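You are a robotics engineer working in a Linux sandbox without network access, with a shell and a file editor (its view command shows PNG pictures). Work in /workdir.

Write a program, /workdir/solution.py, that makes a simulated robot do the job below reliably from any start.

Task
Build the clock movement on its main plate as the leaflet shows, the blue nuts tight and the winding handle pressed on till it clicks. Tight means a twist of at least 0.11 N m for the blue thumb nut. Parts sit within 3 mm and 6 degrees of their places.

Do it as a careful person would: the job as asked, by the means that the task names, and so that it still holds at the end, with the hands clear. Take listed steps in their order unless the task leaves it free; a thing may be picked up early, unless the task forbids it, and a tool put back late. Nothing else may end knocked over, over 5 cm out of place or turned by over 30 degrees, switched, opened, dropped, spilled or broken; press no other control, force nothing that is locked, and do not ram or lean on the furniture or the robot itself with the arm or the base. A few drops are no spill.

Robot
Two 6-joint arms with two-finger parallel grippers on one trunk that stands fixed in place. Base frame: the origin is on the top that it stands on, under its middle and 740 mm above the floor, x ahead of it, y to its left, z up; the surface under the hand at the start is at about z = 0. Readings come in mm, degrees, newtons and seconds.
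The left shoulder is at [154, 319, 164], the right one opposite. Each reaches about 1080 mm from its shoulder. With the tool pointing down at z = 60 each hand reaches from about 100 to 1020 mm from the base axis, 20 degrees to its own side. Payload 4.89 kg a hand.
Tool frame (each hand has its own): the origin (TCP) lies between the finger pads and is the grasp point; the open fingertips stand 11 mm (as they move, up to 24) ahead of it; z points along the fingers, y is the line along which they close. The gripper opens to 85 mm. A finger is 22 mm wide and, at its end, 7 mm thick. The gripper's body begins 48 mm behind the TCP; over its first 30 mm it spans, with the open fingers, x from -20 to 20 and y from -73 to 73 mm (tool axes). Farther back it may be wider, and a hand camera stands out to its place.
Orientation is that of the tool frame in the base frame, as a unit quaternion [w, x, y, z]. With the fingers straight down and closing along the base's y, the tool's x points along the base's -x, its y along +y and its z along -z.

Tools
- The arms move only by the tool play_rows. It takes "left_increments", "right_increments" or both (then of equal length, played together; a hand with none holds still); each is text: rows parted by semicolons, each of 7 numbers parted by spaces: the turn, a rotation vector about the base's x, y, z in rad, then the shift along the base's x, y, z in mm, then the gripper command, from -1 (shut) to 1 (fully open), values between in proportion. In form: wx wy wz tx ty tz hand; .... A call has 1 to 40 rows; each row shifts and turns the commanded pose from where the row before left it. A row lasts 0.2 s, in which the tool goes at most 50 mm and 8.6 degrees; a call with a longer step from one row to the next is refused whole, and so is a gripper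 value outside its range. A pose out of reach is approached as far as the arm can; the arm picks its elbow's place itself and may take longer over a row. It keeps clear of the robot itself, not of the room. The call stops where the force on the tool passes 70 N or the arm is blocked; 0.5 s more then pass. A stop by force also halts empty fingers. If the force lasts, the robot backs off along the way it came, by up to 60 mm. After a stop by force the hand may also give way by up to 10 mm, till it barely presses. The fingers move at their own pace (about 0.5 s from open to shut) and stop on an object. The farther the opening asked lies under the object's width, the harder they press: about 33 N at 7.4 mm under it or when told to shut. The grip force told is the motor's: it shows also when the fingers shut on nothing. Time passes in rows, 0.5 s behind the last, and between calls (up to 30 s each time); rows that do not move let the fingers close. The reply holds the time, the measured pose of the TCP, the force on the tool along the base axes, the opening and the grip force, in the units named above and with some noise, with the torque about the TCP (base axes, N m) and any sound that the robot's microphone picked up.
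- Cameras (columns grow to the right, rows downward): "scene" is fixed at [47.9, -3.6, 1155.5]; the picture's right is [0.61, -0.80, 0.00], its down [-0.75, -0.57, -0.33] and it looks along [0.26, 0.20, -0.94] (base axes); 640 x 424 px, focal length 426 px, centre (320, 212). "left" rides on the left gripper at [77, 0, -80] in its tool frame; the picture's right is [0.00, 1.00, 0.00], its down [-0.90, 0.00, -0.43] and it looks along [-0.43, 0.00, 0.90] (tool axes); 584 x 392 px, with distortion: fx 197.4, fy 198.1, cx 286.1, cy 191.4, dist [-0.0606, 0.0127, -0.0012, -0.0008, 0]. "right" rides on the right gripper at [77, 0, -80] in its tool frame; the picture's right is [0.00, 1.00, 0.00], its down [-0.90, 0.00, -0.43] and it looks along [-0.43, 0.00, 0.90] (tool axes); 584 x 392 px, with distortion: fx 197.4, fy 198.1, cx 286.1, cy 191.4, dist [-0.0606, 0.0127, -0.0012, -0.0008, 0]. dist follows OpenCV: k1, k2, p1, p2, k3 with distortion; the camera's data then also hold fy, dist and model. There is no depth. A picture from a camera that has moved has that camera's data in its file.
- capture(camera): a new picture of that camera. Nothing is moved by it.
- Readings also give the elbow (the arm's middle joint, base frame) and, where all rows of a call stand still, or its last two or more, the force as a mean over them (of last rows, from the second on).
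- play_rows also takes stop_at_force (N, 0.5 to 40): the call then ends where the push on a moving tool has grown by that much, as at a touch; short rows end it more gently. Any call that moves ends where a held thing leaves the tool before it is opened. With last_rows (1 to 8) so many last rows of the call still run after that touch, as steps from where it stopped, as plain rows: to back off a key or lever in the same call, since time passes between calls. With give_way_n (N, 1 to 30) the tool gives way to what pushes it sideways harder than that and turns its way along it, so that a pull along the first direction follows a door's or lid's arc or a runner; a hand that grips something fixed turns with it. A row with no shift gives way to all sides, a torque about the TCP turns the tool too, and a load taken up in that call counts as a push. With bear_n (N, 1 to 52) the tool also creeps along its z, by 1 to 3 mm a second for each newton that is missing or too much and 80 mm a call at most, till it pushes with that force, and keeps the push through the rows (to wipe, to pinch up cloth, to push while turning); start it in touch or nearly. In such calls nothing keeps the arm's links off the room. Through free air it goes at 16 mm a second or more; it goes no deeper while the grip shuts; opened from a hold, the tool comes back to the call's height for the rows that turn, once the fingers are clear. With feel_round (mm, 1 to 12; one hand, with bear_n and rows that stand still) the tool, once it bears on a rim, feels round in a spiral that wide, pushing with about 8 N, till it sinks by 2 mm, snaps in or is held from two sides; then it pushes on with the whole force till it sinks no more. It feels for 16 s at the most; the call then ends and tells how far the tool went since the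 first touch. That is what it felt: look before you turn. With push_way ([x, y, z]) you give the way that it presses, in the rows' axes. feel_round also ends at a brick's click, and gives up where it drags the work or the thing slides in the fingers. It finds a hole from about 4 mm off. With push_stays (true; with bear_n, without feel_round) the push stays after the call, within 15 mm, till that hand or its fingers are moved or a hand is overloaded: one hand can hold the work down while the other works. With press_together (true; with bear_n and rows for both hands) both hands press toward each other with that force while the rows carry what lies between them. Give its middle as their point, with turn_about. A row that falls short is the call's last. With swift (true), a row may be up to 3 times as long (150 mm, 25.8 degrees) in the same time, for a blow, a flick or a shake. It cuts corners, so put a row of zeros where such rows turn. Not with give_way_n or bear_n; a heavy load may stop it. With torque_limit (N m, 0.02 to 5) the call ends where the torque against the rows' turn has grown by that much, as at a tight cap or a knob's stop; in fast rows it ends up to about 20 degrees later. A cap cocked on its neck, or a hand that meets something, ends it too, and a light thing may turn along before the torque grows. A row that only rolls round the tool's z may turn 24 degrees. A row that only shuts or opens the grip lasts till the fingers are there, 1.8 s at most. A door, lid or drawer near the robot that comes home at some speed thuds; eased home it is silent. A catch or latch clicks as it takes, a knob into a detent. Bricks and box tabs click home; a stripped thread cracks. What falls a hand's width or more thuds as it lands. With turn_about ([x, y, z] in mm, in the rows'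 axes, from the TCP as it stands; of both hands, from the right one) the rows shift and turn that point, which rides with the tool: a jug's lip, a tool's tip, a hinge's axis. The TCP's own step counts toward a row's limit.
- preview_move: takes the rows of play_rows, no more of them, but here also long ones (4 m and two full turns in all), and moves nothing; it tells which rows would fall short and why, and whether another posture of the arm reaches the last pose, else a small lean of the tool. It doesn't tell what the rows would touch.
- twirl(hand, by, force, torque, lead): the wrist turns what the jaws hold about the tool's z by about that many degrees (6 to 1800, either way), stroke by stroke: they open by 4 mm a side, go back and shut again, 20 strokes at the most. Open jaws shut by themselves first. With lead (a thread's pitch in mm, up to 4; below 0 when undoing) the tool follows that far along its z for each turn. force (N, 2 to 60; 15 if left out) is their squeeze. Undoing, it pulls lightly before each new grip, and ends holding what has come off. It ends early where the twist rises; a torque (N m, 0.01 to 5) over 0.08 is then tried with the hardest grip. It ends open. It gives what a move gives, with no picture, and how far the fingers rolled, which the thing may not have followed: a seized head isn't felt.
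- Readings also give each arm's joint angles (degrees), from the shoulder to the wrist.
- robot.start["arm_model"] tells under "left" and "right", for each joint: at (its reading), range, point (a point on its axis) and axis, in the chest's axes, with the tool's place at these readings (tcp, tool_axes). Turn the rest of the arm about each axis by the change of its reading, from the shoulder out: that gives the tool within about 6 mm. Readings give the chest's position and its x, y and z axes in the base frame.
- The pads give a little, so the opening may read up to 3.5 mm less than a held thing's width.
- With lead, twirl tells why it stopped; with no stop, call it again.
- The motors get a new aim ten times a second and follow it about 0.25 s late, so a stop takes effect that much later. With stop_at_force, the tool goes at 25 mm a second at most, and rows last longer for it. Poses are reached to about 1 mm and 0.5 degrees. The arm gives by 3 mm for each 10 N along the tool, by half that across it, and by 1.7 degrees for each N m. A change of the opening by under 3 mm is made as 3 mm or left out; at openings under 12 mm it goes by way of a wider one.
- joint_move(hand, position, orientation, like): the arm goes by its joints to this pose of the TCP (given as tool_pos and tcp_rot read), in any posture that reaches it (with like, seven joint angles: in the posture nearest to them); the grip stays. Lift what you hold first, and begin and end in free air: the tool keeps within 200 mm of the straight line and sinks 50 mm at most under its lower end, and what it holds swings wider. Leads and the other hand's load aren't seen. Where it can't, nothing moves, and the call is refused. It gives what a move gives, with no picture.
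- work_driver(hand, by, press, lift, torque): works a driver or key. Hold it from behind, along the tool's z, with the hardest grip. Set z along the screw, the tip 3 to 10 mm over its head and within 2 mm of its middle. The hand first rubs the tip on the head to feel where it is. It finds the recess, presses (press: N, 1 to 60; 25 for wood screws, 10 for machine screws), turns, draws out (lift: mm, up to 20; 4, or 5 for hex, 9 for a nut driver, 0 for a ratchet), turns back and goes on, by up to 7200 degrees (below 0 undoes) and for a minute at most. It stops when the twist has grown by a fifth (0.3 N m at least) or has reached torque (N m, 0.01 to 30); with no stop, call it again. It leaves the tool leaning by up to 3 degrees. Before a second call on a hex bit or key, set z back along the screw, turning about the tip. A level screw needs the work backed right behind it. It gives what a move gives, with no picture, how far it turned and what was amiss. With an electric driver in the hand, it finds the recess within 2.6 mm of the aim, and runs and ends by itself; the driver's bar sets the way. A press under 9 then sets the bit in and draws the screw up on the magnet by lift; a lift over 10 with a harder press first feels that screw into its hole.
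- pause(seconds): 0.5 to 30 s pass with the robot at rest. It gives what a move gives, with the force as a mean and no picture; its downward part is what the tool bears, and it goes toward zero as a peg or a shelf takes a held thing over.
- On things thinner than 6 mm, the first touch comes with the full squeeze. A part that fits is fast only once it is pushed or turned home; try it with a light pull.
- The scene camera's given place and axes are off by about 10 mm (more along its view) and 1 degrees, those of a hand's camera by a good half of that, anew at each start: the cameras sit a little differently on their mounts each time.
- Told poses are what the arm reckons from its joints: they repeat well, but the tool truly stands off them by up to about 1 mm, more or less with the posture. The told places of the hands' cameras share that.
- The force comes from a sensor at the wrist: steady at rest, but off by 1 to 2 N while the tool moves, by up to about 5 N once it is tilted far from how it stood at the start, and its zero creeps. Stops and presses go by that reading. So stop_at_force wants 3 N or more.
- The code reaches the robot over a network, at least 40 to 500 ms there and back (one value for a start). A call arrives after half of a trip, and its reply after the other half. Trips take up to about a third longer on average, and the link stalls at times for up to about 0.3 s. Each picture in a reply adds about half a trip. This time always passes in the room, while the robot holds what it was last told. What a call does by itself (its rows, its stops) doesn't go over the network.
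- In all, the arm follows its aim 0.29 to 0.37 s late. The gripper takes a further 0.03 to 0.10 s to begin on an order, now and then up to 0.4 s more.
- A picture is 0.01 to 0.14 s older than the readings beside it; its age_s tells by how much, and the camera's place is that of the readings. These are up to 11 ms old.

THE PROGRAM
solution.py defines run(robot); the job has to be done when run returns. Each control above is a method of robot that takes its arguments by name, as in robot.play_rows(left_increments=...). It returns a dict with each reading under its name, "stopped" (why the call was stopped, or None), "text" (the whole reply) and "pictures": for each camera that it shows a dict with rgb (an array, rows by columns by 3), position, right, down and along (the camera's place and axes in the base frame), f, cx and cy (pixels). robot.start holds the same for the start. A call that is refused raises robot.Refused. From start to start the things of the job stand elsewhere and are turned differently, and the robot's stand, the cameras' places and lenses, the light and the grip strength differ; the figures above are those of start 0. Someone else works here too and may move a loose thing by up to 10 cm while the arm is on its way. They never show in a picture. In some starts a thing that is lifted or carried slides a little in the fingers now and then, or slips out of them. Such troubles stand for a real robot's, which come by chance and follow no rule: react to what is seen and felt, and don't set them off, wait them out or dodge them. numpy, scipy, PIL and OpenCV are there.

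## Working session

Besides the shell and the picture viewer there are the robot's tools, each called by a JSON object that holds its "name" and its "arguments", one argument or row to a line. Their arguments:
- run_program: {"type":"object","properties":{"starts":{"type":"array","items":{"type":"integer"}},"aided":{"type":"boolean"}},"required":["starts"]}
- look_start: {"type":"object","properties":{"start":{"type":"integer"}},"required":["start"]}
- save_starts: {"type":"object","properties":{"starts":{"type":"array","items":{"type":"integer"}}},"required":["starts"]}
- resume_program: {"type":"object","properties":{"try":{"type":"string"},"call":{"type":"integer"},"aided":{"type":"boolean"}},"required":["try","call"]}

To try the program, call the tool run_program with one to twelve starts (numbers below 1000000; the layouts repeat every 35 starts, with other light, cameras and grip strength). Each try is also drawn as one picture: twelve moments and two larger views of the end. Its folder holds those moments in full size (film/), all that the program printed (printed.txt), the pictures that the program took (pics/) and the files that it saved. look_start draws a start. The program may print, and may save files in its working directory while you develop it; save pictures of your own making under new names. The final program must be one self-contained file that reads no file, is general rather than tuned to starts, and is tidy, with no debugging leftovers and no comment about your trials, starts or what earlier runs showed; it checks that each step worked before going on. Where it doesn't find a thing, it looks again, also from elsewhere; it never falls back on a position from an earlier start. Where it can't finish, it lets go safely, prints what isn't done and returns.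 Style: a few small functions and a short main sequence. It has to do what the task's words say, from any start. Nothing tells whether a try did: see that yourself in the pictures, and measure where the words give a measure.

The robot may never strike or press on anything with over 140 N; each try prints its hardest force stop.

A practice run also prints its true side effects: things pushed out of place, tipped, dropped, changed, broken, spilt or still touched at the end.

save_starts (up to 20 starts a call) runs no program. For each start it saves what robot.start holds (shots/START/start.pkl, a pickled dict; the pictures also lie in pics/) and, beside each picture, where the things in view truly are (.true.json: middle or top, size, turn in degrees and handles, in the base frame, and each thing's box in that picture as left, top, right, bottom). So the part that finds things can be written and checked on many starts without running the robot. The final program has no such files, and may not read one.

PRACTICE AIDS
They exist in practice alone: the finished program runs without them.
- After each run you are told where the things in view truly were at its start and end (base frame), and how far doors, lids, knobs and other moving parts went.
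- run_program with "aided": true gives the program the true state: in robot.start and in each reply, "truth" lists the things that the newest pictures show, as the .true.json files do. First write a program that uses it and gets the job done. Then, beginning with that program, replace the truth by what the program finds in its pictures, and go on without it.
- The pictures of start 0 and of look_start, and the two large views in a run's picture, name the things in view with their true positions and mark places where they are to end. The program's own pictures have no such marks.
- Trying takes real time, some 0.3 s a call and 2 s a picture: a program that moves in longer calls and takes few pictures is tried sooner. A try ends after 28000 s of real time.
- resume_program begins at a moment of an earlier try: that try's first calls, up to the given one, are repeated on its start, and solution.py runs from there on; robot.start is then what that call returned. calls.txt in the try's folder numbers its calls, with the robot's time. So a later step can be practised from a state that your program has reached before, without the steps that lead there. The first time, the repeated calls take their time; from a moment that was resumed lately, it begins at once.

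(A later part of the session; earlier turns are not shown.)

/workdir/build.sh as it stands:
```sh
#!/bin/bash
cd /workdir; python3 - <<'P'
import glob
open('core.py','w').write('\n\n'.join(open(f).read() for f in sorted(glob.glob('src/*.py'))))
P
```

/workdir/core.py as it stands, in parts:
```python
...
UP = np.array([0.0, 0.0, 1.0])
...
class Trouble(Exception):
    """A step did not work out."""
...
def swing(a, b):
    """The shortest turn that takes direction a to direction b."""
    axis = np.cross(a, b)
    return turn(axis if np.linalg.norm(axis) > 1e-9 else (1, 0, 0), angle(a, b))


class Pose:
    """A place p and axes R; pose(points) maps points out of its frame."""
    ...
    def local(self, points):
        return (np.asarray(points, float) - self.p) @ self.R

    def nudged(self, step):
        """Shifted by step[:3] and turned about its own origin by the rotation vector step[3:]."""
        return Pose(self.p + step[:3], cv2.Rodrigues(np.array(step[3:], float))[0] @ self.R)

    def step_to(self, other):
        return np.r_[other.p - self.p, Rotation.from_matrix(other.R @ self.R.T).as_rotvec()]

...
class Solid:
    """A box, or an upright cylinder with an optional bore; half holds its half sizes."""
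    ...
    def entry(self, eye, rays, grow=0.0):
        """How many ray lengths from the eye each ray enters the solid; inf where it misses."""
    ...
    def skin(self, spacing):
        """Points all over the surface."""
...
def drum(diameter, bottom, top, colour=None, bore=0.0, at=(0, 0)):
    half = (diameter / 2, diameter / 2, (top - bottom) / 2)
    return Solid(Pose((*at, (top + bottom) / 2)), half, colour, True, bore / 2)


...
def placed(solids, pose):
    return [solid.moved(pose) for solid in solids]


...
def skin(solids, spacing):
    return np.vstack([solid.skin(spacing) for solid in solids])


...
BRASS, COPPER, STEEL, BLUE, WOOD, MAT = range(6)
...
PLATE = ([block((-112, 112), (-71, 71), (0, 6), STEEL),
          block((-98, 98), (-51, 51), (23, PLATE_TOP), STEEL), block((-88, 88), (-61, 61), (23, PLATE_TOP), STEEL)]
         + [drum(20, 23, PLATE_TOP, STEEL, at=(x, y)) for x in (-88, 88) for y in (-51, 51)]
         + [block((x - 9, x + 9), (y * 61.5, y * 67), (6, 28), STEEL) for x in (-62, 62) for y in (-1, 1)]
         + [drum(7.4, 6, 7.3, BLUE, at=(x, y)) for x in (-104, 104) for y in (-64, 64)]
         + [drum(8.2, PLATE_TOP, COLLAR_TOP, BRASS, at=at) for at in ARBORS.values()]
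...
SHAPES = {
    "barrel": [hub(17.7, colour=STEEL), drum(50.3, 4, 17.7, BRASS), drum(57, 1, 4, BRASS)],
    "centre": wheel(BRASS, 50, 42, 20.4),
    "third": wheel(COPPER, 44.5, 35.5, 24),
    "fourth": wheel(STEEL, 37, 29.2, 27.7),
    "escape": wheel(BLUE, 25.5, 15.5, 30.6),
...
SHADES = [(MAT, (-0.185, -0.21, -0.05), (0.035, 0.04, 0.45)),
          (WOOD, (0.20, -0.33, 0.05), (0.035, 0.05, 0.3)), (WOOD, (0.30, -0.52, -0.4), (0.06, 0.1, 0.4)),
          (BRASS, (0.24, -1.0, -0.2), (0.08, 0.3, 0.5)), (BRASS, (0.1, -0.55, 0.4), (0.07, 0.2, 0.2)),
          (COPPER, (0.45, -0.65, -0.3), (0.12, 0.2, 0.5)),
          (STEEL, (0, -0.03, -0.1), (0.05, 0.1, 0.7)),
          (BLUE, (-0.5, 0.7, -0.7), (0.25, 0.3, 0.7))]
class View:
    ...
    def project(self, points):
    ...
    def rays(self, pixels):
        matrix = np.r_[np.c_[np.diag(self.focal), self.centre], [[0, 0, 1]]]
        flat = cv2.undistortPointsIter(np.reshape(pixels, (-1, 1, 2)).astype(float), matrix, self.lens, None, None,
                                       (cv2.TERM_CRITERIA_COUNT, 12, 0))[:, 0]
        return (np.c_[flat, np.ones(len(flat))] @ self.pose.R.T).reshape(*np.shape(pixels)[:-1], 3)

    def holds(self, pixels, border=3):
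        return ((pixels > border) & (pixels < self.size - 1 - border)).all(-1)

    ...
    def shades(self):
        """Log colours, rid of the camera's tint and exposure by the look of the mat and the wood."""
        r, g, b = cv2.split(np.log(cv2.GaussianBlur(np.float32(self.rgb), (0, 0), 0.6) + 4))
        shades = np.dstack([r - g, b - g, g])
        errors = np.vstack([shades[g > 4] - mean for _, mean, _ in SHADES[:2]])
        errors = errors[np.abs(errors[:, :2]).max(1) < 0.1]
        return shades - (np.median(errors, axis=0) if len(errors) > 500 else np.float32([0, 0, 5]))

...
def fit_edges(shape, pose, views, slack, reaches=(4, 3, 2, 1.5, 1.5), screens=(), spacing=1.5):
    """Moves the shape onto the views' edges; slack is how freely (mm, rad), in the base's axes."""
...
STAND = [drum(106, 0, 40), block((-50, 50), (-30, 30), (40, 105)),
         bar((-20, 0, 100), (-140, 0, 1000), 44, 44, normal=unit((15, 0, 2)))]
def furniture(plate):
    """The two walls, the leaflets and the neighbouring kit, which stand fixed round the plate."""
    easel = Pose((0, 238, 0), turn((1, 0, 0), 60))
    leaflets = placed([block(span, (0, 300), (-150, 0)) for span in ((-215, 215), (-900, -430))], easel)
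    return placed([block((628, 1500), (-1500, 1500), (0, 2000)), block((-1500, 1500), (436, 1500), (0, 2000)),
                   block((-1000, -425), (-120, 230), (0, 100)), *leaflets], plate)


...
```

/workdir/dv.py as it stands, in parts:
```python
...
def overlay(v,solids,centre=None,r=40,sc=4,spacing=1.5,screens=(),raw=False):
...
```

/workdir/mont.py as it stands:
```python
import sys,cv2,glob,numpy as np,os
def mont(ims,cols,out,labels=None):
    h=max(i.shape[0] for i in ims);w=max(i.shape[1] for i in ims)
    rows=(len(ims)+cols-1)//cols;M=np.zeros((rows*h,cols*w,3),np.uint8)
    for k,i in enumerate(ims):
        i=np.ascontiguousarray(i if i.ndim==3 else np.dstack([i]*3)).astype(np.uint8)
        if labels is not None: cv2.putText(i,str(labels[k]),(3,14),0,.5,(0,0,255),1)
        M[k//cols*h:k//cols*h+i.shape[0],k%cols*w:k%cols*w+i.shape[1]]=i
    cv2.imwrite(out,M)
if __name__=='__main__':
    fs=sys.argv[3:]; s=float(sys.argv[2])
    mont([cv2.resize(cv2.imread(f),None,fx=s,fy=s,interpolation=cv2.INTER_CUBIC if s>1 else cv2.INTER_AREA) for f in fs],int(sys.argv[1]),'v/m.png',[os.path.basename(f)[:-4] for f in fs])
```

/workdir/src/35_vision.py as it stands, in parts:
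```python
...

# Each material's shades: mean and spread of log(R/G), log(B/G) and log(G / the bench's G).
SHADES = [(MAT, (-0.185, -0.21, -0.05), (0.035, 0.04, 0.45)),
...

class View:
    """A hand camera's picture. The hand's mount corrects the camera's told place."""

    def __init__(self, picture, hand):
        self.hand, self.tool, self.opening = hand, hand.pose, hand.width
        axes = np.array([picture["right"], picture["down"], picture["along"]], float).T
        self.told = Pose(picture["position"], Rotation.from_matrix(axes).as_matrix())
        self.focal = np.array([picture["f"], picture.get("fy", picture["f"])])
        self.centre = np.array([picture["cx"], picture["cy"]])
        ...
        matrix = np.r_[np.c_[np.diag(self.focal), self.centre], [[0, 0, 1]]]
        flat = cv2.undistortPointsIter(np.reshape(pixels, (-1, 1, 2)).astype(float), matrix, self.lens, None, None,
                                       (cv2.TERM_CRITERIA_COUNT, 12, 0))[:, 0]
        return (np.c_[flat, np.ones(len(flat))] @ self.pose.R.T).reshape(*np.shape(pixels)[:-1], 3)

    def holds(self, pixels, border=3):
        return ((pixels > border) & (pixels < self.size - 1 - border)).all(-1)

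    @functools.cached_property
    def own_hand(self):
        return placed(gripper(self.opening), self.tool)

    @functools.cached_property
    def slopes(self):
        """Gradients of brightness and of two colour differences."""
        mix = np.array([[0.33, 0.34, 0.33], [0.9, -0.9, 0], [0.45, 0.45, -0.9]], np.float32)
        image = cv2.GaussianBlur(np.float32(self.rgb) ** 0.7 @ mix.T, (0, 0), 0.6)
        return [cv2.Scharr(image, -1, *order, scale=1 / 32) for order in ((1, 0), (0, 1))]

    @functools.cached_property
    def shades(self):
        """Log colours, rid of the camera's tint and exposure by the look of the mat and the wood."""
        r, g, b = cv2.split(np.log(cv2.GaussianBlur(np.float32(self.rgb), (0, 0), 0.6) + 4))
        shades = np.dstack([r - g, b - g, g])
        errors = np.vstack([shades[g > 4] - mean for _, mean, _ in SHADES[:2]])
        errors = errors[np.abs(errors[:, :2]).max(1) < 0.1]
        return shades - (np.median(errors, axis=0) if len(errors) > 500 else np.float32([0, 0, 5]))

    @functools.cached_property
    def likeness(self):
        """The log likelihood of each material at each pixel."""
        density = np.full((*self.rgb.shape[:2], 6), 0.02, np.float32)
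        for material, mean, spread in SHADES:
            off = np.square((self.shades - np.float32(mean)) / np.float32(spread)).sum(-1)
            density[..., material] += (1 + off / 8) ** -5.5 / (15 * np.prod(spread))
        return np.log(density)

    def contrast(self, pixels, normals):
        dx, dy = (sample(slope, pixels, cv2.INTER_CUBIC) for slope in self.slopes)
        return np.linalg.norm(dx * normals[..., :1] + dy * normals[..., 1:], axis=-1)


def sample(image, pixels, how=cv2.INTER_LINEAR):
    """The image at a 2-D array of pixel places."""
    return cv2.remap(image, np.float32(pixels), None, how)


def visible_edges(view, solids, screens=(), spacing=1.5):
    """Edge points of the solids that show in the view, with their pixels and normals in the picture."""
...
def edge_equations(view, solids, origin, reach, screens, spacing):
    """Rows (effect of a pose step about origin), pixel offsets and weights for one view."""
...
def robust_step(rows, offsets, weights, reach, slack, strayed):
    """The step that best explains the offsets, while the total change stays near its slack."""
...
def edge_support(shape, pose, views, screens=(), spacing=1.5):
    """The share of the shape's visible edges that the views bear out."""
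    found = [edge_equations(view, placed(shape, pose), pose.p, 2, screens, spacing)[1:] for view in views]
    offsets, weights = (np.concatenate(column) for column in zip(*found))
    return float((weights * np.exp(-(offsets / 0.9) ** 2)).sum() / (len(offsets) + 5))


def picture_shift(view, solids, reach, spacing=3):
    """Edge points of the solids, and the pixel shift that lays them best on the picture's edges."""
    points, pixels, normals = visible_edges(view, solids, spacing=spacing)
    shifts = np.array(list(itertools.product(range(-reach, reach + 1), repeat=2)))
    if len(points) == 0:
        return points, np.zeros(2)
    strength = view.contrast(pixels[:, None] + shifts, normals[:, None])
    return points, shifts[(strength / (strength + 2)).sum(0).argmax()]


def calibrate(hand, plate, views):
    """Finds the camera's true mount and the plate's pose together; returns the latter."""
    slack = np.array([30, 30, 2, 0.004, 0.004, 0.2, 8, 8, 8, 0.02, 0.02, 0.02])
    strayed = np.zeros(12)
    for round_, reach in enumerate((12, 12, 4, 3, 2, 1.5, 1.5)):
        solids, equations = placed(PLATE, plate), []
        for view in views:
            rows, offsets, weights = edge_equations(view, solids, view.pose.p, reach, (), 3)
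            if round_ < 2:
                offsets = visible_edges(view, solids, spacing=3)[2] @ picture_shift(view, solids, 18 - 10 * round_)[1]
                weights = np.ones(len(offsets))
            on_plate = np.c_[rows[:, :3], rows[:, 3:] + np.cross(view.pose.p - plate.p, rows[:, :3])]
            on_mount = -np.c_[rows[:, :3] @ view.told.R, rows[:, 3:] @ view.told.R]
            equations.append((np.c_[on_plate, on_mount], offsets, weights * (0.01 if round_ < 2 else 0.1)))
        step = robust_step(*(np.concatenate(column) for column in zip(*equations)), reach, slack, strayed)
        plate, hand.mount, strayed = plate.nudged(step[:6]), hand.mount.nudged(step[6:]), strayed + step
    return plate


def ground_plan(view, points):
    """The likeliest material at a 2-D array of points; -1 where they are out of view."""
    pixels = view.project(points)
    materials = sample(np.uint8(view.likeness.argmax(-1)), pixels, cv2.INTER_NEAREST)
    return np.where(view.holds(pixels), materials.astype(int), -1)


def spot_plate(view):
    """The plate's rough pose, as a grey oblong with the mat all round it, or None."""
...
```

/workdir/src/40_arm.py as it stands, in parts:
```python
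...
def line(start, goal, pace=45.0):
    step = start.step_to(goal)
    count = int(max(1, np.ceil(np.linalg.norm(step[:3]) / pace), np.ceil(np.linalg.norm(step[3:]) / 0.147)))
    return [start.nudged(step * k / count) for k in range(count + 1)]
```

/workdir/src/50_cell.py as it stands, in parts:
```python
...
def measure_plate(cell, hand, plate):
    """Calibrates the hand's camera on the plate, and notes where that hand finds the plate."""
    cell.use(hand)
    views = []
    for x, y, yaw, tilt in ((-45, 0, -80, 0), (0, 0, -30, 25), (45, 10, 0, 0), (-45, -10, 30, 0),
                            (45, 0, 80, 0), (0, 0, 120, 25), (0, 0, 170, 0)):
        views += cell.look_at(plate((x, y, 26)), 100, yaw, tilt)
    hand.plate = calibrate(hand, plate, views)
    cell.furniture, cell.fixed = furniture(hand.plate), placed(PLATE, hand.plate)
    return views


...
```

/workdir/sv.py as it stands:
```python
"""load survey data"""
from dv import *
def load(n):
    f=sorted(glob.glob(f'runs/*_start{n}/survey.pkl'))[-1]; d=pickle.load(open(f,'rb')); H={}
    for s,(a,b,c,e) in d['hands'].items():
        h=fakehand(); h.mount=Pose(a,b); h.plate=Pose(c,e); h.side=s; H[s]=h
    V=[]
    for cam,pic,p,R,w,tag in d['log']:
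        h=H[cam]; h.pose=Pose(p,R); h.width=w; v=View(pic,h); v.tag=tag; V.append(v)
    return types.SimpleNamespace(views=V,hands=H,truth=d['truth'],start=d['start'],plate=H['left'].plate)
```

```bash
cd /workdir
cat > t.py <<'E'
from sv import *
for n in range(35):
    try: d=load(n)
    except Exception as e: print(n,e); continue
    print(n,d.plate.p[:2].round(),[(t['name'].split()[-2 if t['name'].endswith('wheel') else -1][:5],t['tilt'],int(t['centre'][2])) for t in d.truth if t['tilt']>3])
E
python3 t.py
```

```text
0 [292.  71.] [('third', 55, 16), ('ratch', 25, 11), ('pilla', 66, 15), ('pilla', 79, 10)]
1 [291.  69.] [('pilla', 87, 13), ('nut', 10, 7)]
2 [292.  70.] [('barre', 14, 27), ('nut', 90, 9)]
3 [292. -30.] [('centr', 46, 18)]
4 [ 292. -330.] [('fourt', 64, 14), ('handl', 101, 11)]
5 [ 291. -131.] [('centr', 46, 18), ('pilla', 90, 6)]
6 [292. -30.] [('third', 55, 16), ('pilla', 70, 13)]
7 [292.  70.] [('barre', 10, 26), ('ratch', 18, 10), ('nut', 90, 9)]
8 [292. -30.] [('centr', 46, 19), ('escap', 75, 11), ('nut', 19, 8), ('nut', 90, 9), ('handl', 117, 9)]
9 [242.  20.] [('balan', 54, 16), ('pilla', 90, 6), ('pilla', 47, 20), ('nut', 90, 9)]
10 [293.  70.] [('third', 55, 16), ('escap', 59, 15), ('pilla', 74, 12)]
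11 [292.  70.] [('balan', 67, 13), ('pilla', 90, 6)]
12 [291. -29.] [('third', 39, 19)]
13 [292. -30.] [('fork', 69, 19), ('pilla', 90, 6), ('pilla', 90, 6), ('nut', 59, 9)]
14 [291.  70.] [('handl', 102, 5)]
15 [292. -30.] [('pilla', 87, 13)]
16 [241.  21.] [('centr', 38, 22), ('third', 54, 16), ('pilla', 90, 6)]
17 [292. -30.] [('pilla', 78, 10), ('nut', 90, 9)]
18 [291.  70.] [('barre', 15, 28)]
19 [242. -80.] [('nut', 90, 9)]
20 [292. -30.] [('pilla', 90, 6), ('pilla', 79, 10)]
21 [291. -30.] [('fourt', 64, 14), ('balan', 66, 12), ('nut', 90, 9)]
22 [241.  20.] [('third', 67, 19)]
23 [292. -30.] [('centr', 29, 21)]
24 [292. -30.] [('third', 55, 16), ('nut', 37, 9)]
25 [ 292. -329.] [('centr', 45, 18), ('balan', 55, 16), ('pilla', 63, 16), ('handl', 91, 5)]
26 [293. -30.] [('third', 55, 16), ('ratch', 27, 11)]
27 [292.  70.] [('pilla', 76, 11), ('nut', 27, 9)]
28 [292. -30.] [('centr', 58, 21)]
29 [292. -30.] [('barre', 9, 25), ('third', 66, 19), ('fork', 63, 12)]
30 [242.  70.] [('pilla', 78, 10), ('nut', 90, 9)]
31 [292.  69.] [('barre', 16, 28)]
32 [291. -30.] [('pilla', 90, 6), ('nut', 90, 9), ('nut', 90, 9)]
33 [292. -31.] [('pilla', 75, 11), ('pilla', 48, 20)]
34 [291. -29.] []
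```

```bash
cd /workdir
cat > t.py <<'E'
from sv import *
ims=[]
for n,s in((6,'right'),(34,'left')):
    d=load(n);h=d.hands[s]
    print(h.mount.p,Rotation.from_matrix(h.mount.R).as_rotvec(degrees=True))
    V=[v for v in d.views if v.tag=='cal' and v.hand is h]
    for v in V[:3]: ims.append(overlay(v,placed(PLATE,h.plate),h.plate((0,0,30)),130,2,3))
mont(ims,3,'v/m.png')
for n in range(0,35,3):
    d=load(n); print(n,[np.r_[h.mount.p,Rotation.from_matrix(h.mount.R).as_rotvec(degrees=True)].round(1).tolist() for h in d.hands.values()])
E
python3 t.py
```

```text
[ 2.06 -4.27 -3.87] [-0.19  0.08 -0.47]
[-1.39 -7.77 -4.43] [-0.48  0.12 -0.37]
0 [[5.4, 4.5, 2.1, -0.3, 0.1, 0.4], [5.2, -0.8, 1.8, 0.2, -0.2, -0.7]]
3 [[1.0, 5.0, -3.5, 0.2, 0.0, 0.3], [6.5, 0.4, 6.3, -0.1, 0.3, -0.0]]
6 [[6.1, -4.9, -4.4, -0.1, 0.1, 0.1], [2.1, -4.3, -3.9, -0.2, 0.1, -0.5]]
9 [[4.3, 1.8, 4.4, -0.8, 0.4, 0.0], [1.4, 1.8, 8.5, -0.5, -0.1, 0.4]]
12 [[-1.4, 2.2, 2.7, 0.2, -0.5, -0.5], [-2.7, 4.0, 6.9, 0.2, 0.6, -0.0]]
15 [[-5.9, -0.4, 10.9, 0.1, 0.2, 0.3], [-1.4, 1.0, -0.3, -0.3, -0.2, -0.1]]
18 [[-1.9, 2.8, -4.8, -0.1, 0.5, 0.2], [1.0, 1.3, -3.4, 0.1, -0.5, -0.1]]
21 [[-1.9, -1.7, 4.5, -0.0, 0.1, 0.1], [-1.3, -4.2, -5.6, -0.0, -0.6, -0.3]]
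24 [[2.7, -5.1, -7.2, 0.4, 0.1, -0.2], [-4.8, -2.6, 1.1, 0.3, 0.3, -0.2]]
27 [[6.4, -0.1, -3.9, 0.0, 0.0, 0.3], [3.5, 9.2, -4.7, 0.5, -0.1, -0.1]]
30 [[0.8, -7.7, -9.9, 0.1, -0.1, -0.6], [-5.6, 1.0, -6.2, -0.3, 0.1, -0.1]]
33 [[2.0, 3.2, -0.4, 0.4, 0.3, -0.2], [0.3, 7.1, 2.6, -0.4, 0.2, 0.1]]
```

View /workdir/v/m.png

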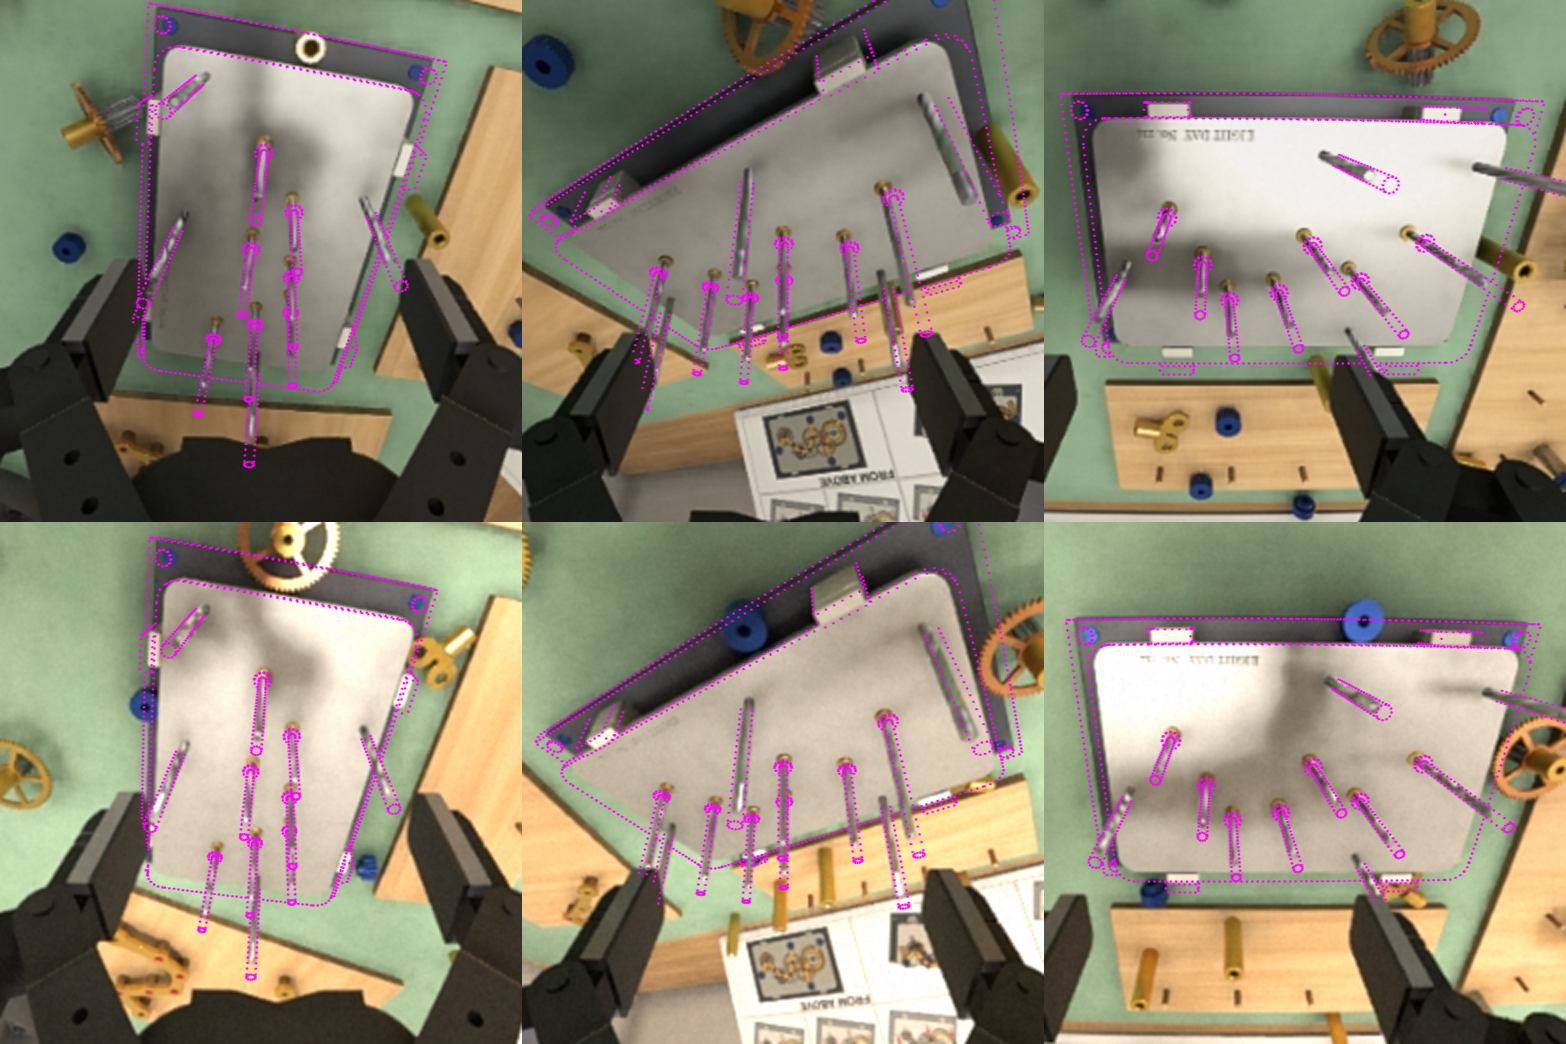

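```bash
cd /workdir; python3 - <<'E'
s=open('/workdir/src/35_vision.py').read()
old=s[s.index("def calibrate("):s.index("def ground_plan(")]
new='''def align(hand, plate, views, reaches):
    """Moves the camera's mount and the plate's pose together onto the edges; returns the latter."""
    slack = np.array([30, 30, 2, 0.004, 0.004, 0.2, 8, 8, 8, 0.02, 0.02, 0.02])
    for reach in reaches:
        solids, equations = placed(PLATE, plate), []
        for view in views:
            rows, offsets, weights = edge_equations(view, solids, view.pose.p, reach, (), 3)
            if reach > 6:
                offsets = visible_edges(view, solids, spacing=3)[2] @ picture_shift(view, solids, reach)
                weights = np.full(len(offsets), 0.1)
            on_plate = np.c_[rows[:, :3], rows[:, 3:] + np.cross(view.pose.p - plate.p, rows[:, :3])]
            on_mount = -np.c_[rows[:, :3] @ view.told.R, rows[:, 3:] @ view.told.R]
            equations.append((np.c_[on_plate, on_mount], offsets, weights / 10))
        strayed = np.r_[0, 0, plate.p[2], Pose().step_to(Pose(R=swing(UP, plate.axis)))[3:], np.zeros(6)]
        step = robust_step(*(np.concatenate(column) for column in zip(*equations)), reach, slack, strayed)
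        plate, hand.mount = plate.nudged(step[:6]), hand.mount.nudged(step[6:])
    return plate


def calibrate(hand, plate, views):
    """Finds the hand camera's true mount, and where the plate is for that hand; tells how well they fit."""
    found = []
    for depth in (0, -8, 8, -16, 16, -24, 24):
        hand.mount = Pose((0, 0, depth))
        pose = align(hand, plate, views, (18, 8, 5, 4, 3, 2, 2))
        found.append((edge_support(PLATE, pose, views, spacing=3), pose, hand.mount))
        if found[-1][0] > 0.58:
            break
    _, pose, hand.mount = max(found, key=lambda item: item[0])
    hand.plate = align(hand, pose, views, (2, 2, 1.5, 1.5, 1.5))
    return edge_support(PLATE, hand.plate, views, spacing=3)


'''
s=s.replace(old,new)
old=s[s.index("def picture_shift("):s.index("def align(")]
new='''def picture_shift(view, solids, reach):
    """The pixel shift that lays the solids' edges best on the picture's."""
    _, pixels, normals = visible_edges(view, solids, spacing=3)
    shifts = np.array(list(itertools.product(range(-reach, reach + 1), repeat=2)))
    if len(pixels) == 0:
        return np.zeros(2)
    strength = view.contrast(pixels[::2, None] + shifts, normals[::2, None])
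    return shifts[(strength / (strength + 2)).sum(0).argmax()]


'''
s=s.replace(old,new)
open('/workdir/src/35_vision.py','w').write(s)
s=open('/workdir/src/50_cell.py').read()
s=s.replace('''    hand.plate = calibrate(hand, plate, views)
''','''    if len(views) < 4 or calibrate(hand, plate, views) < 0.45:
        raise Trouble(f"the {hand.side} camera could not be set on the main plate")
''')
open('/workdir/src/50_cell.py','w').write(s)
E
./build.sh; cat > t.py <<'E'
from sv import *
import time,sys
from multiprocessing import Pool
cv2.setNumThreads(1)
def one(n):
    d=load(n); out={}; txt=[]; t=time.time()
    d.hands['left'].mount=Pose()
    plate=spot_plate([v for v in d.views if v.tag=='find'][-1])
    for s,h in d.hands.items():
        V=[v for v in d.views if v.tag=='cal' and v.hand is h]
        e=calibrate(h,plate,V); plate=h.plate
        out[s]=(h.mount.p,h.mount.R,h.plate.p,h.plate.R)
        txt.append('%.2f %s %.1f'%(e,h.plate.p.round(1),h.mount.p[2]))
    f=sorted(glob.glob(f'runs/*_start{n}/survey.pkl'))[-1]; D=pickle.load(open(f,'rb')); D['hands']=out; pickle.dump(D,open(f,'wb'))
    return f'{n} '+' | '.join(txt)+' %ds'%(time.time()-t)
with Pool(2) as p:
    for r in p.imap(one,range(35)): print(r,flush=True)
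E
OMP_NUM_THREADS=1 OPENBLAS_NUM_THREADS=1 python3 t.py
```

```text
0 0.68 [292.3  70.6  -1.1] 2.1 | 0.65 [291.3  70.   -0.7] 1.7 7s
1 0.67 [291.4  69.3  -0.9] 9.3 | 0.69 [291.7  69.8  -1.3] -5.3 7s
2 0.66 [292.2  70.5  -1.1] 2.6 | 0.68 [291.4  69.6  -1. ] -0.9 7s
3 0.65 [292.3 -29.9  -0.5] -3.5 | 0.68 [291.  -30.8  -0.9] 6.3 7s
4 0.66 [ 292.4 -329.5   -1. ] -3.7 | 0.62 [ 291.9 -330.6   -0.5] 4.6 7s
5 0.62 [ 291.3 -131.     0.3] 6.3 | 0.59 [ 292.4 -129.3   -1. ] 11.9 7s
6 0.66 [292.3 -29.9  -0.5] -4.4 | 0.67 [292.  -30.5  -1.2] -18.1 15s
7 0.60 [292.4  70.1  -0.8] -16.4 | 0.61 [291.3  70.   -1.2] -0.2 15s
8 0.63 [291.9 -30.1  -0.6] -4.6 | 0.65 [292.1 -29.3  -0. ] -8.1 7s
9 0.60 [242.1  20.2  -0.1] 4.4 | 0.65 [241.4  19.5  -1.2] 8.5 7s
10 0.60 [292.9  69.7  -0.4] -6.0 | 0.61 [290.8  70.4  -0.6] -6.9 7s
11 0.67 [292.3  69.9  -1.1] 10.7 | 0.57 [291.2  70.6  -1.4] 7.5 22s
12 0.69 [291.5 -28.7  -1.5] 2.7 | 0.62 [291.3 -30.6  -0.9] 9.1 7s
13 0.70 [292.1 -29.8  -0.8] 12.3 | 0.68 [291.4 -30.4  -1.4] -1.6 7s
14 0.68 [291.4  70.3  -0.9] 2.2 | 0.65 [292.   69.4  -1.2] 6.7 7s
15 0.61 [291.6 -30.3  -0.8] 12.5 | 0.65 [292.7 -29.6  -0.9] -0.3 7s
16 0.65 [241.1  20.9  -1.2] -0.0 | 0.68 [243.5  18.7  -1.2] 10.5 7s
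17 0.70 [291.7 -29.7  -1. ] -9.1 | 0.66 [292.1 -30.6  -1.3] 7.5 9s
18 0.69 [291.5  69.6  -0.6] -4.8 | 0.65 [292.2  69.8  -1.1] -3.5 7s
19 0.70 [241.5 -79.9  -1.1] 4.2 | 0.63 [242.3 -80.4  -0.5] -5.9 7s
20 0.70 [292.5 -29.7  -1.3] -5.6 | 0.64 [291.1 -30.4  -0.9] -2.0 7s
21 0.63 [291.2 -29.9  -1. ] 4.5 | 0.65 [292.7 -29.6  -1. ] -11.0 10s
22 0.65 [241.2  20.1  -0.8] 1.1 | 0.64 [242.2  19.4  -1. ] -1.0 7s
23 0.65 [291.8 -29.5  -1.1] 5.2 | 0.70 [291.6 -30.6  -0.6] -4.3 7s
24 0.66 [292.4 -30.2  -0.4] -7.2 | 0.68 [291.7 -29.6  -0.9] 1.1 7s
25 0.66 [ 291.6 -329.4   -0.3] 4.9 | 0.67 [ 292.  -330.8   -0.8] 11.9 13s
26 0.65 [292.6 -30.1  -0.8] 4.4 | 0.70 [291.  -31.1  -0.9] 11.9 13s
27 0.62 [292.1  70.   -0.5] -4.0 | 0.63 [291.8  69.8  -0.6] -4.8 8s
28 0.71 [291.7 -29.7  -1. ] 3.9 | 0.70 [292.1 -30.   -1.3] -7.2 8s
29 0.69 [291.6 -29.7  -1. ] 7.2 | 0.68 [292.3 -30.7  -0.7] 6.2 7s
30 0.63 [241.7  69.7  -0.9] -18.5 | 0.68 [242.8  70.5  -1.2] -7.1 10s
31 0.66 [292.   69.   -0.4] -2.7 | 0.60 [291.5  70.3  -1.1] -2.6 7s
32 0.66 [291.5 -30.3  -0.9] 1.2 | 0.65 [292.5 -29.6  -0.5] -4.3 7s
33 0.69 [292.  -30.9  -1.1] -0.4 | 0.59 [293.3 -29.4  -0.7] 15.1 12s
34 0.66 [291.4 -29.4  -1. ] -11.4 | 0.62 [292.3 -30.2  -1. ] -4.5 10s
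```

```bash
cd /workdir
cat >> sv.py <<'E'
KIND={'mainspring barrel':'barrel','centre wheel':'centre','third wheel':'third','fourth wheel':'fourth','escape wheel':'escape','pallet fork':'fork','balance wheel':'balance','ratchet wheel':'ratchet','barrel bridge':'barrel bridge','train bridge':'train bridge','brass pillar':'pillar','blue thumb nut':'nut','winding handle':'handle'}
def things(d): return [(KIND[t['name']],t) for t in d.truth if t['name'] in KIND]
def pool(f,xs):
    from multiprocessing import Pool
    cv2.setNumThreads(1)
    with Pool(2) as p:
        yield from p.imap(f,xs)
def depthmap(v,solids,grow=0.):
    D=np.full(v.rgb.shape[:2],np.inf,np.float32); L=np.full(D.shape,-1)
    if not hasattr(v,'allrays'): v.allrays=v.rays(np.dstack(np.meshgrid(np.arange(584),np.arange(392)))).astype(np.float32)
    for s in solids:
        c=s.pose((s.half+grow)*np.array(list(itertools.product((-1,1),repeat=3))))
        if (v.pose.local(c)[:,2]<20).any(): w=np.s_[:,:]
        else:
            px=v.project(c); a=np.clip(px.min(0).astype(int)-6,0,v.size); b=np.clip(px.max(0).astype(int)+7,0,v.size); w=np.s_[a[1]:b[1],a[0]:b[0]]
            if (b<=a).any(): continue
        e=s.entry(v.pose.p,v.allrays[w],grow); m=e<D[w]; D[w][m]=e[m]; L[w][m]=-2 if s.colour is None else s.colour
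    return D,L
E
cat > t.py <<'E'
from sv import *
H=dict(barrel=42,centre=42,third=42,fourth=42,escape=42,balance=42,ratchet=11,pillar=44,nut=13,fork=42)
def one(n):
    d=load(n); V=[v for v in d.views if v.tag!='find']; P=[]; other=[]; errs=[]
    fixed=placed(PLATE,d.plate); body=STAND+[drum(156,0,235,at=(60,y)) for y in(420,-420)]
    for k,t in things(d):
        c=np.array(t['centre'],float)
        if t['tilt']>2 or k not in H or k=='fork': other.append(drum(150 if 'bridge' in k else 62,0,25 if 'bridge' in k else 52,at=c[:2])); continue
        z=min((0,6,8),key=lambda z:abs(z+H[k]/2-c[2])); pose=Pose((*c[:2],z))
        W=[v for v in V if v.holds(v.project(c),20) and np.linalg.norm(v.pose.p-c)<330 and v.pose.local(c)[2]>50]
        if len(W)<2: other.append(drum(62,0,52,at=c[:2])); continue
        f=fit_edges(SHAPES[k],pose,W,np.array([3,3,3,1e-3,1e-3,1e-3]),(2,1.5,1.5),fixed[:3])
        errs.append((k,*(f.p-pose.p),edge_support(SHAPES[k],f,W),len(W))); P+=placed(SHAPES[k],f); other.append(drum(2*max(s.half[0] for s in SHAPES[k])+2,z,z+H[k]+1,at=f.p[:2]))
    rng=np.random.default_rng(0); X=[]
    for v in V[::2]:
        D,L=depthmap(v,P); Dm,Lm=depthmap(v,fixed+furniture(d.plate)+body+v.own_hand,4.); Do,_=depthmap(v,other,1.)
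        g=v.pose.p+v.allrays*(-v.pose.p[2]/np.minimum(v.allrays[...,2:],-1e-3)); q=d.plate.local(g)
        bg=np.isinf(Dm)&np.isinf(Do)&(g[...,0]>0)&(q[...,1]<280)&(q[...,0]>-370)&(q[...,0]<330)&(np.linalg.norm(g-v.pose.p,axis=-1)<400)
        lab=np.where(bg,4,-1)
        for m in range(4):
            k=cv2.erode(np.uint8((L==m)&(D<Dm)&(D<300)),np.array([[0,1,0],[1,1,1],[0,1,0]],np.uint8))>0; lab[k]=m
        sel=(lab>=0)&((lab<4)|(rng.random(lab.shape)<.03))
        X.append(np.c_[v.shades[sel],lab[sel],np.full(sel.sum(),n),v.rgb[sel]].astype(np.float32)); del v.allrays
    return np.vstack(X),errs
R=list(pool(one,range(0,35,2)))
np.save('px.npy',np.vstack([r[0] for r in R]))
E=[e for r in R for e in r[1]]
for k in H:
    a=np.array([e[1:] for e in E if e[0]==k])
    if len(a): print(k,len(a),a.mean(0),a.std(0),a[:,3].min())
E
export OMP_NUM_THREADS=1 OPENBLAS_NUM_THREADS=1; time python3 t.py
cat > t2.py <<'E'
from dv import *
X=np.load('px.npy'); ims=[]
for a,b,ra,rb in((0,1,(-1.2,1),(-2.4,1.4)),(1,2,(-2.4,1.4),(-3.2,1.2))):
  for m in range(5):
    x=X[X[:,3]==m]; h=np.histogram2d(x[:,b],x[:,a],(150,150),(rb,ra))[0][::-1]
    h=np.log1p(h/len(x)*1e5); im=cv2.applyColorMap(np.uint8(h/h.max()*255),cv2.COLORMAP_INFERNO); im=cv2.resize(im,(300,300),interpolation=cv2.INTER_NEAREST)
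    cv2.line(im,(int(-ra[0]/(ra[1]-ra[0])*300),0),(int(-ra[0]/(ra[1]-ra[0])*300),300),(90,90,90));cv2.line(im,(0,int(rb[1]/(rb[1]-rb[0])*300)),(300,int(rb[1]/(rb[1]-rb[0])*300)),(90,90,90))
    ims.append(im)
mont(ims,5,'v/m.png',['brass','copper','steel','blue','bg']*2); print(np.bincount(X[:,3].astype(int)))
E
python3 t2.py
```

```text
barrel 16 [-0.09  0.04 -0.93  0.58  9.  ] [0.46 0.55 0.45 0.04 3.41] 0.43386215103548065
centre 15 [-0.05 -0.18 -1.14  0.57 13.53] [0.51 0.46 0.29 0.04 5.94] 0.4845347067609778
third 10 [ 0.01  0.16 -1.1   0.59 12.5 ] [0.42 0.2  0.36 0.03 5.35] 0.5445030261590041
fourth 17 [-0.1   0.03 -0.92  0.56  7.47] [0.51 0.48 0.55 0.07 4.91] 0.41573077092912003
escape 16 [ 0.1   0.1  -0.78  0.49 11.56] [0.52 0.31 0.38 0.03 7.12] 0.42321968582699887
balance 18 [-0.09  0.03 -0.8   0.53 14.11] [0.48 0.43 0.55 0.07 7.73] 0.4129289364327514
ratchet 16 [-0.01 -0.1  -0.16  0.63  9.  ] [0.4  0.34 0.72 0.07 5.48] 0.4147180288178043
pillar 63 [-0.04  0.01 -0.8   0.61 18.02] [0.42 0.34 0.41 0.09 6.33] 0.3683521845192898
nut 37 [-0.14 -0.13 -0.84  0.68 16.05] [0.56 0.51 0.33 0.08 6.66] 0.48949623115847674
[546976  80706 192559 103115 644349]
real	1m23.931s
user	2m40.120s
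sys	0m5.187s
```

View /workdir/v/m.png

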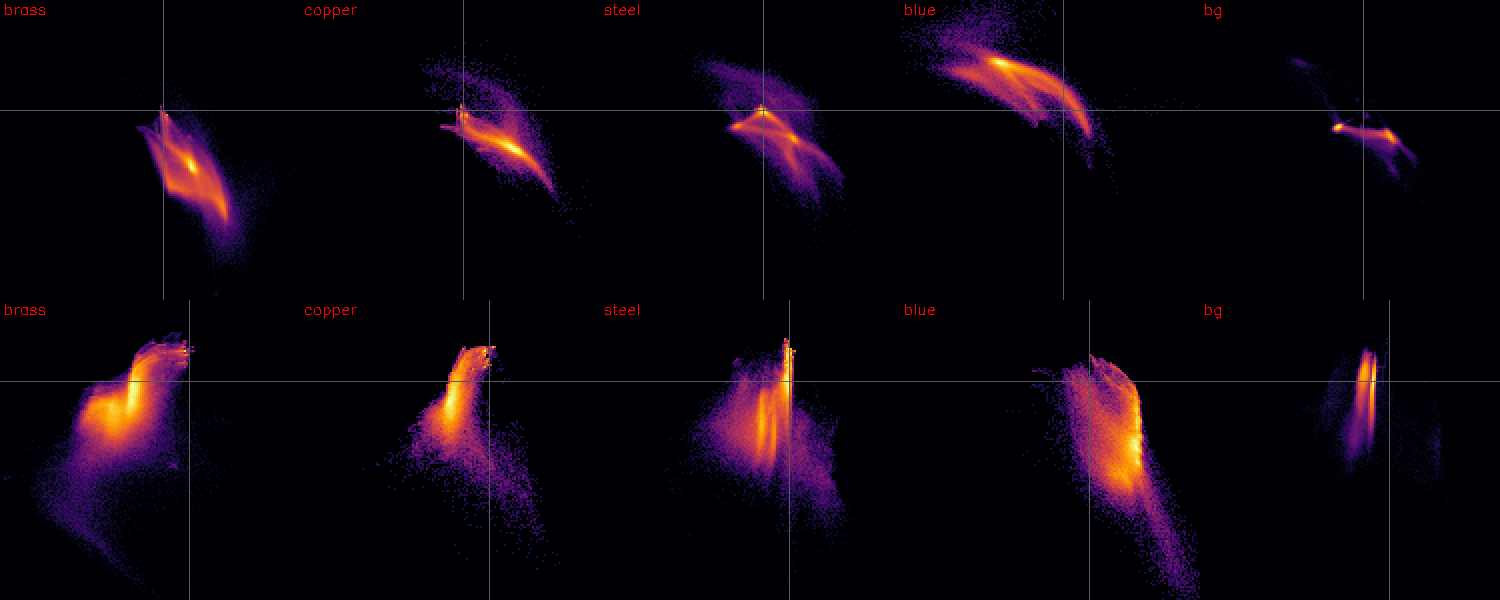

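```bash
cd /workdir
cat > fitcol.py <<'E'
from dv import *
X=np.load('px.npy'); rng=np.random.default_rng(0)
def dens(x,m,s):
    off=np.square((x[:,None]-m)/s).sum(-1); return (1+off/8)**-5.5/(14.4*s.prod(1)),off
def em(x,m,s,fixed=(),it=60):
    m=np.array(m,float);s=np.array(s,float);K=len(m); w=np.ones(K+len(fixed)+1); w/=w.sum()
    F=np.c_[tuple([f(x) for f in fixed]+[np.full(len(x),.02)])]
    for i in range(it):
        p,off=dens(x,m,s); r=np.c_[p,F]*w; r/=r.sum(1,keepdims=True); w=r.mean(0); u=r[:,:K]*11/(8+off)
        m=u.T@x/u.sum(0)[:,None]; s=np.sqrt(np.maximum((u[:,:,None]*(x[:,None]-m)**2).sum(0)/r[:,:K].sum(0)[:,None],[.018**2,.022**2,.1**2]))
    print(w.round(2)); return w[:K]/w[:K].sum(),m,s
def mix(w,m,s): return lambda x:dens(x,m,s)[0]@w
def take(k,n=40000):
    x=X[X[:,3]==k,:3].astype(float); return x[rng.choice(len(x),n)]
S=[.05,.08,.4]
bg=take(4,80000); bg=bg[(bg[:,1]<-.1)&(bg[:,1]>-.45-1.0*bg[:,0].clip(0))]
B=em(bg,[(-.185,-.21,0),(-.18,-.22,-.6),(0,-.28,-.2),(.2,-.33,.1),(.22,-.38,-.4),(.32,-.55,-.8)],[S]*6); fb=mix(*B)
bl=em(take(3),[(-.5,.6,-1),(-.1,.45,-.8),(.15,0,-.6),(-.5,.2,-.7)],[[.15,.15,.4]]*4,[fb]); fl=mix(*bl)
br=em(take(0),[(.22,-.7,0),(.3,-1.05,-.5),(.1,-.9,-.4),(.08,-.35,.45)],[[.06,.12,.3]]*4,[fb]); fr=mix(*br)
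co=em(take(1),[(.38,-.5,-.1),(.52,-.75,-.5),(.15,-.3,.4),(0,-.05,.5)],[[.06,.12,.3]]*4,[fb,fr])
st=em(take(2),[(0,-.02,-.3),(0,-.02,.5),(.03,-.1,-.7)],[[.03,.04,.3]]*3,[fb,fr,fl])
rows=[]
for name,(w,m,s) in(('BRASS',br),('COPPER',co),('STEEL',st),('BLUE',bl),('BG',B)):
    for a,b,c in zip(w,m,s):
        n=name if name!='BG' else 'MAT' if b[0]<-.1 else 'WOOD'
        print('          (%s, %.2f, (%.2f, %.2f, %.1f), (%.2g, %.2g, %.1g)),'%(n,a,*b,*c.round(3)))
E
python3 fitcol.py
```

```text
[0.41 0.2  0.05 0.21 0.11 0.02 0.  ]
[0.38 0.13 0.1  0.38 0.   0.01]
[0.32 0.15 0.45 0.07 0.   0.  ]
[0.38 0.19 0.32 0.09 0.01 0.   0.02]
[0.26 0.18 0.5  0.02 0.02 0.02 0.  ]
          (BRASS, 0.33, (0.20, -0.69, -0.1), (0.02, 0.054, 0.2)),
          (BRASS, 0.15, (0.41, -1.17, -0.5), (0.036, 0.11, 0.3)),
          (BRASS, 0.45, (0.19, -0.86, -0.5), (0.1, 0.16, 0.2)),
          (BRASS, 0.07, (0.05, -0.36, 0.3), (0.049, 0.18, 0.2)),
          (COPPER, 0.39, (0.36, -0.47, -0.3), (0.032, 0.036, 0.2)),
          (COPPER, 0.20, (0.43, -0.58, -0.5), (0.054, 0.079, 0.2)),
          (COPPER, 0.32, (0.24, -0.36, -0.2), (0.077, 0.073, 0.3)),
          (COPPER, 0.09, (0.02, -0.12, 0.4), (0.032, 0.09, 0.1)),
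          (STEEL, 0.27, (0.01, -0.03, -0.1), (0.024, 0.029, 0.2)),
          (STEEL, 0.19, (-0.01, -0.01, 0.3), (0.018, 0.022, 0.1)),
          (STEEL, 0.53, (0.12, -0.31, -0.6), (0.14, 0.15, 0.3)),
          (BLUE, 0.38, (-0.45, 0.59, -0.8), (0.043, 0.039, 0.3)),
          (BLUE, 0.13, (-0.62, 0.51, -1.4), (0.1, 0.14, 0.2)),
          (BLUE, 0.10, (0.07, 0.05, -0.6), (0.068, 0.14, 0.4)),
          (BLUE, 0.39, (-0.26, 0.39, -0.9), (0.12, 0.12, 0.4)),
          (MAT, 0.41, (-0.18, -0.20, 0.0), (0.018, 0.022, 0.1)),
          (MAT, 0.20, (-0.19, -0.22, -0.2), (0.018, 0.022, 0.2)),
          (WOOD, 0.05, (0.09, -0.29, 0.2), (0.058, 0.025, 0.1)),
          (WOOD, 0.21, (0.19, -0.31, 0.1), (0.018, 0.023, 0.1)),
          (WOOD, 0.11, (0.21, -0.36, -0.0), (0.018, 0.022, 0.1)),
          (WOOD, 0.02, (0.12, -0.40, -0.6), (0.12, 0.086, 0.2)),
```

```bash
cd /workdir; python3 - <<'E'
s=open('/workdir/src/35_vision.py').read()
old=s[s.index("# Each material's shades"):s.index("class View:")]
new='''# Each material's shades: their weight, and mean and spread of log(R/G), log(B/G) and log(G / the bench's G).
SHADES = [(MAT, 1.5, (-0.185, -0.21, -0.1), (0.02, 0.025, 0.3)),
          (WOOD, 1.0, (0.2, -0.33, 0.05), (0.02, 0.03, 0.2)),
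          (WOOD, 0.15, (0.08, -0.29, 0.15), (0.07, 0.03, 0.2)),
          (WOOD, 0.15, (0.16, -0.4, -0.6), (0.12, 0.09, 0.3)),
          (BRASS, 0.35, (0.2, -0.69, -0.1), (0.03, 0.06, 0.25)),
          (BRASS, 0.15, (0.41, -1.17, -0.5), (0.04, 0.12, 0.35)),
          (BRASS, 0.45, (0.19, -0.86, -0.5), (0.1, 0.16, 0.3)),
          (BRASS, 0.07, (0.05, -0.36, 0.3), (0.05, 0.18, 0.2)),
          (COPPER, 0.6, (0.38, -0.5, -0.35), (0.05, 0.06, 0.3)),
          (COPPER, 0.3, (0.24, -0.36, -0.2), (0.08, 0.07, 0.3)),
          (COPPER, 0.1, (0.02, -0.12, 0.4), (0.03, 0.09, 0.15)),
          (STEEL, 0.5, (0, -0.02, -0.1), (0.025, 0.03, 0.5)),
          (STEEL, 0.5, (0.08, -0.22, -0.6), (0.13, 0.14, 0.35)),
          (BLUE, 0.5, (-0.47, 0.57, -0.9), (0.07, 0.06, 0.45)),
          (BLUE, 0.5, (-0.22, 0.33, -0.9), (0.17, 0.17, 0.45))]


'''
s=s.replace(old,new)
old=s[s.index("    @functools.cached_property\n    def slopes"):s.index("def sample(")]
new='''    @functools.cached_property
    def slopes(self):
        """Gradients of brightness and of two colour differences, in hundredths."""
        mix = np.array([[0.33, 0.34, 0.33], [0.9, -0.9, 0], [0.45, 0.45, -0.9]], np.float32)
        image = cv2.GaussianBlur(np.float32(self.rgb) ** 0.7 @ mix.T, (0, 0), 0.6)
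        return [np.int16(cv2.Scharr(image, -1, *order, scale=100 / 32)) for order in ((1, 0), (0, 1))]

    def contrast(self, pixels, normals):
        dx, dy = (sample(slope, pixels, cv2.INTER_CUBIC) / 100 for slope in self.slopes)
        return np.linalg.norm(dx * normals[..., :1] + dy * normals[..., 1:], axis=-1)

    @functools.cached_property
    def chances(self):
        """The chance of each material at each pixel, in percent. The bench shows the camera's tint and exposure."""
        r, g, b = cv2.split(np.log(cv2.GaussianBlur(np.float32(self.rgb), (0, 0), 0.6) + 4))
        shades = np.dstack([r - g, b - g, g])
        errors = np.vstack([shades[g > 4] - np.float32(mean) for _, _, mean, _ in SHADES[:2]])
        errors = errors[np.abs(errors[:, :2]).max(1) < 0.1]
        shades = cv2.split(shades - (np.median(errors, axis=0) if len(errors) > 500 else np.float32([0, 0, 5])))
        density = np.full((6, *g.shape), 0.005, np.float32)
        for material, weight, mean, spread in SHADES:
            off = sum(np.square((shade - m) / s) for shade, m, s in zip(shades, mean, spread))
            density[material] += (1 + off / 8) ** -5.5 * float(weight / 14.4 / np.prod(spread))
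        return np.uint8(np.dstack(100.5 * density / density.sum(0)))

    @functools.cached_property
    def evidence(self):
        """Log odds, in hundredths, for each material of the kit against the bench, where nothing explains it yet."""
        chances = np.float32(self.chances)
        return np.int16(100 * np.log((chances[..., :WOOD] + 10) / (chances[..., WOOD:].sum(-1, keepdims=True) + 10)))

    def silhouette(self, solids, grow):
        """The pixels that the solids cover, holes filled."""
        mask = np.zeros(self.rgb.shape[:2], np.uint8)
        for solid in solids:
            points = Solid(solid.pose, solid.half + grow, None, solid.is_round).skin(max(8, solid.half.max() / 8))
            seen = self.pose.local(points)
            points = points[(np.abs(seen[:, :2]) < (2.2, 1.6) * seen[:, 2:]).all(1)]
            if len(points):
                cv2.fillConvexPoly(mask, cv2.convexHull(np.int32(self.project(points).round())), 1)
        return mask > 0

    def explain(self, solids, grow=1.5):
        """Takes away the evidence that known things account for."""
        self.evidence[self.silhouette(solids, grow)] = 0

    def explain_grey(self, solids):
        """Lets grey count as background where these solids are, so that parts still show against them."""
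        mask = self.silhouette(solids, 2)
        self.evidence[mask] -= np.maximum(self.evidence[mask][:, [STEEL]], 0)


'''
s=s.replace(old,new)
s=s.replace("np.uint8(view.likeness.argmax(-1))","np.uint8(view.chances.argmax(-1))")
s=s.replace("slack = np.array([30, 30, 2, 0.004","slack = np.array([30, 30, 0.02, 0.004")
open('/workdir/src/35_vision.py','w').write(s)
E
./build.sh; cat >> sv.py <<'E'
BODY=STAND+[drum(156,0,235,at=(60,y)) for y in(420,-420)]
def evim(v):
    e=v.evidence/230.; col=np.array([[0,220,255],[0,0,255],[255,255,255],[255,80,0]],float)
    m=e.max(-1,keepdims=True); return np.uint8(np.clip(np.where(m>0,60+col[e.argmax(-1)]*m*.8,60+60*m),0,255))
E
cat > t.py <<'E'
from sv import *
import time
ims=[]
for n,i in((8,5),(13,9),(29,4)):
    d=load(n); v=[v for v in d.views if v.tag=='survey'][i]; t=time.time()
    v.evidence; t1=time.time()
    P=placed(PLATE,d.plate)
    v.explain_grey([s for s in P if s.colour==STEEL]+BODY); v.explain([s for s in P if s.colour!=STEEL]+v.own_hand+furniture(d.plate))
    print(t1-t,time.time()-t1)
    ims+=[v.rgb[:,:,::-1],evim(v)]
mont(ims,2,'v/m.png')
E
export OMP_NUM_THREADS=1 OPENBLAS_NUM_THREADS=1; python3 t.py
```

```text
0.06296396255493164 0.01308441162109375
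0.04421114921569824 0.01542806625366211
0.04487800598144531 0.013346195220947266
```

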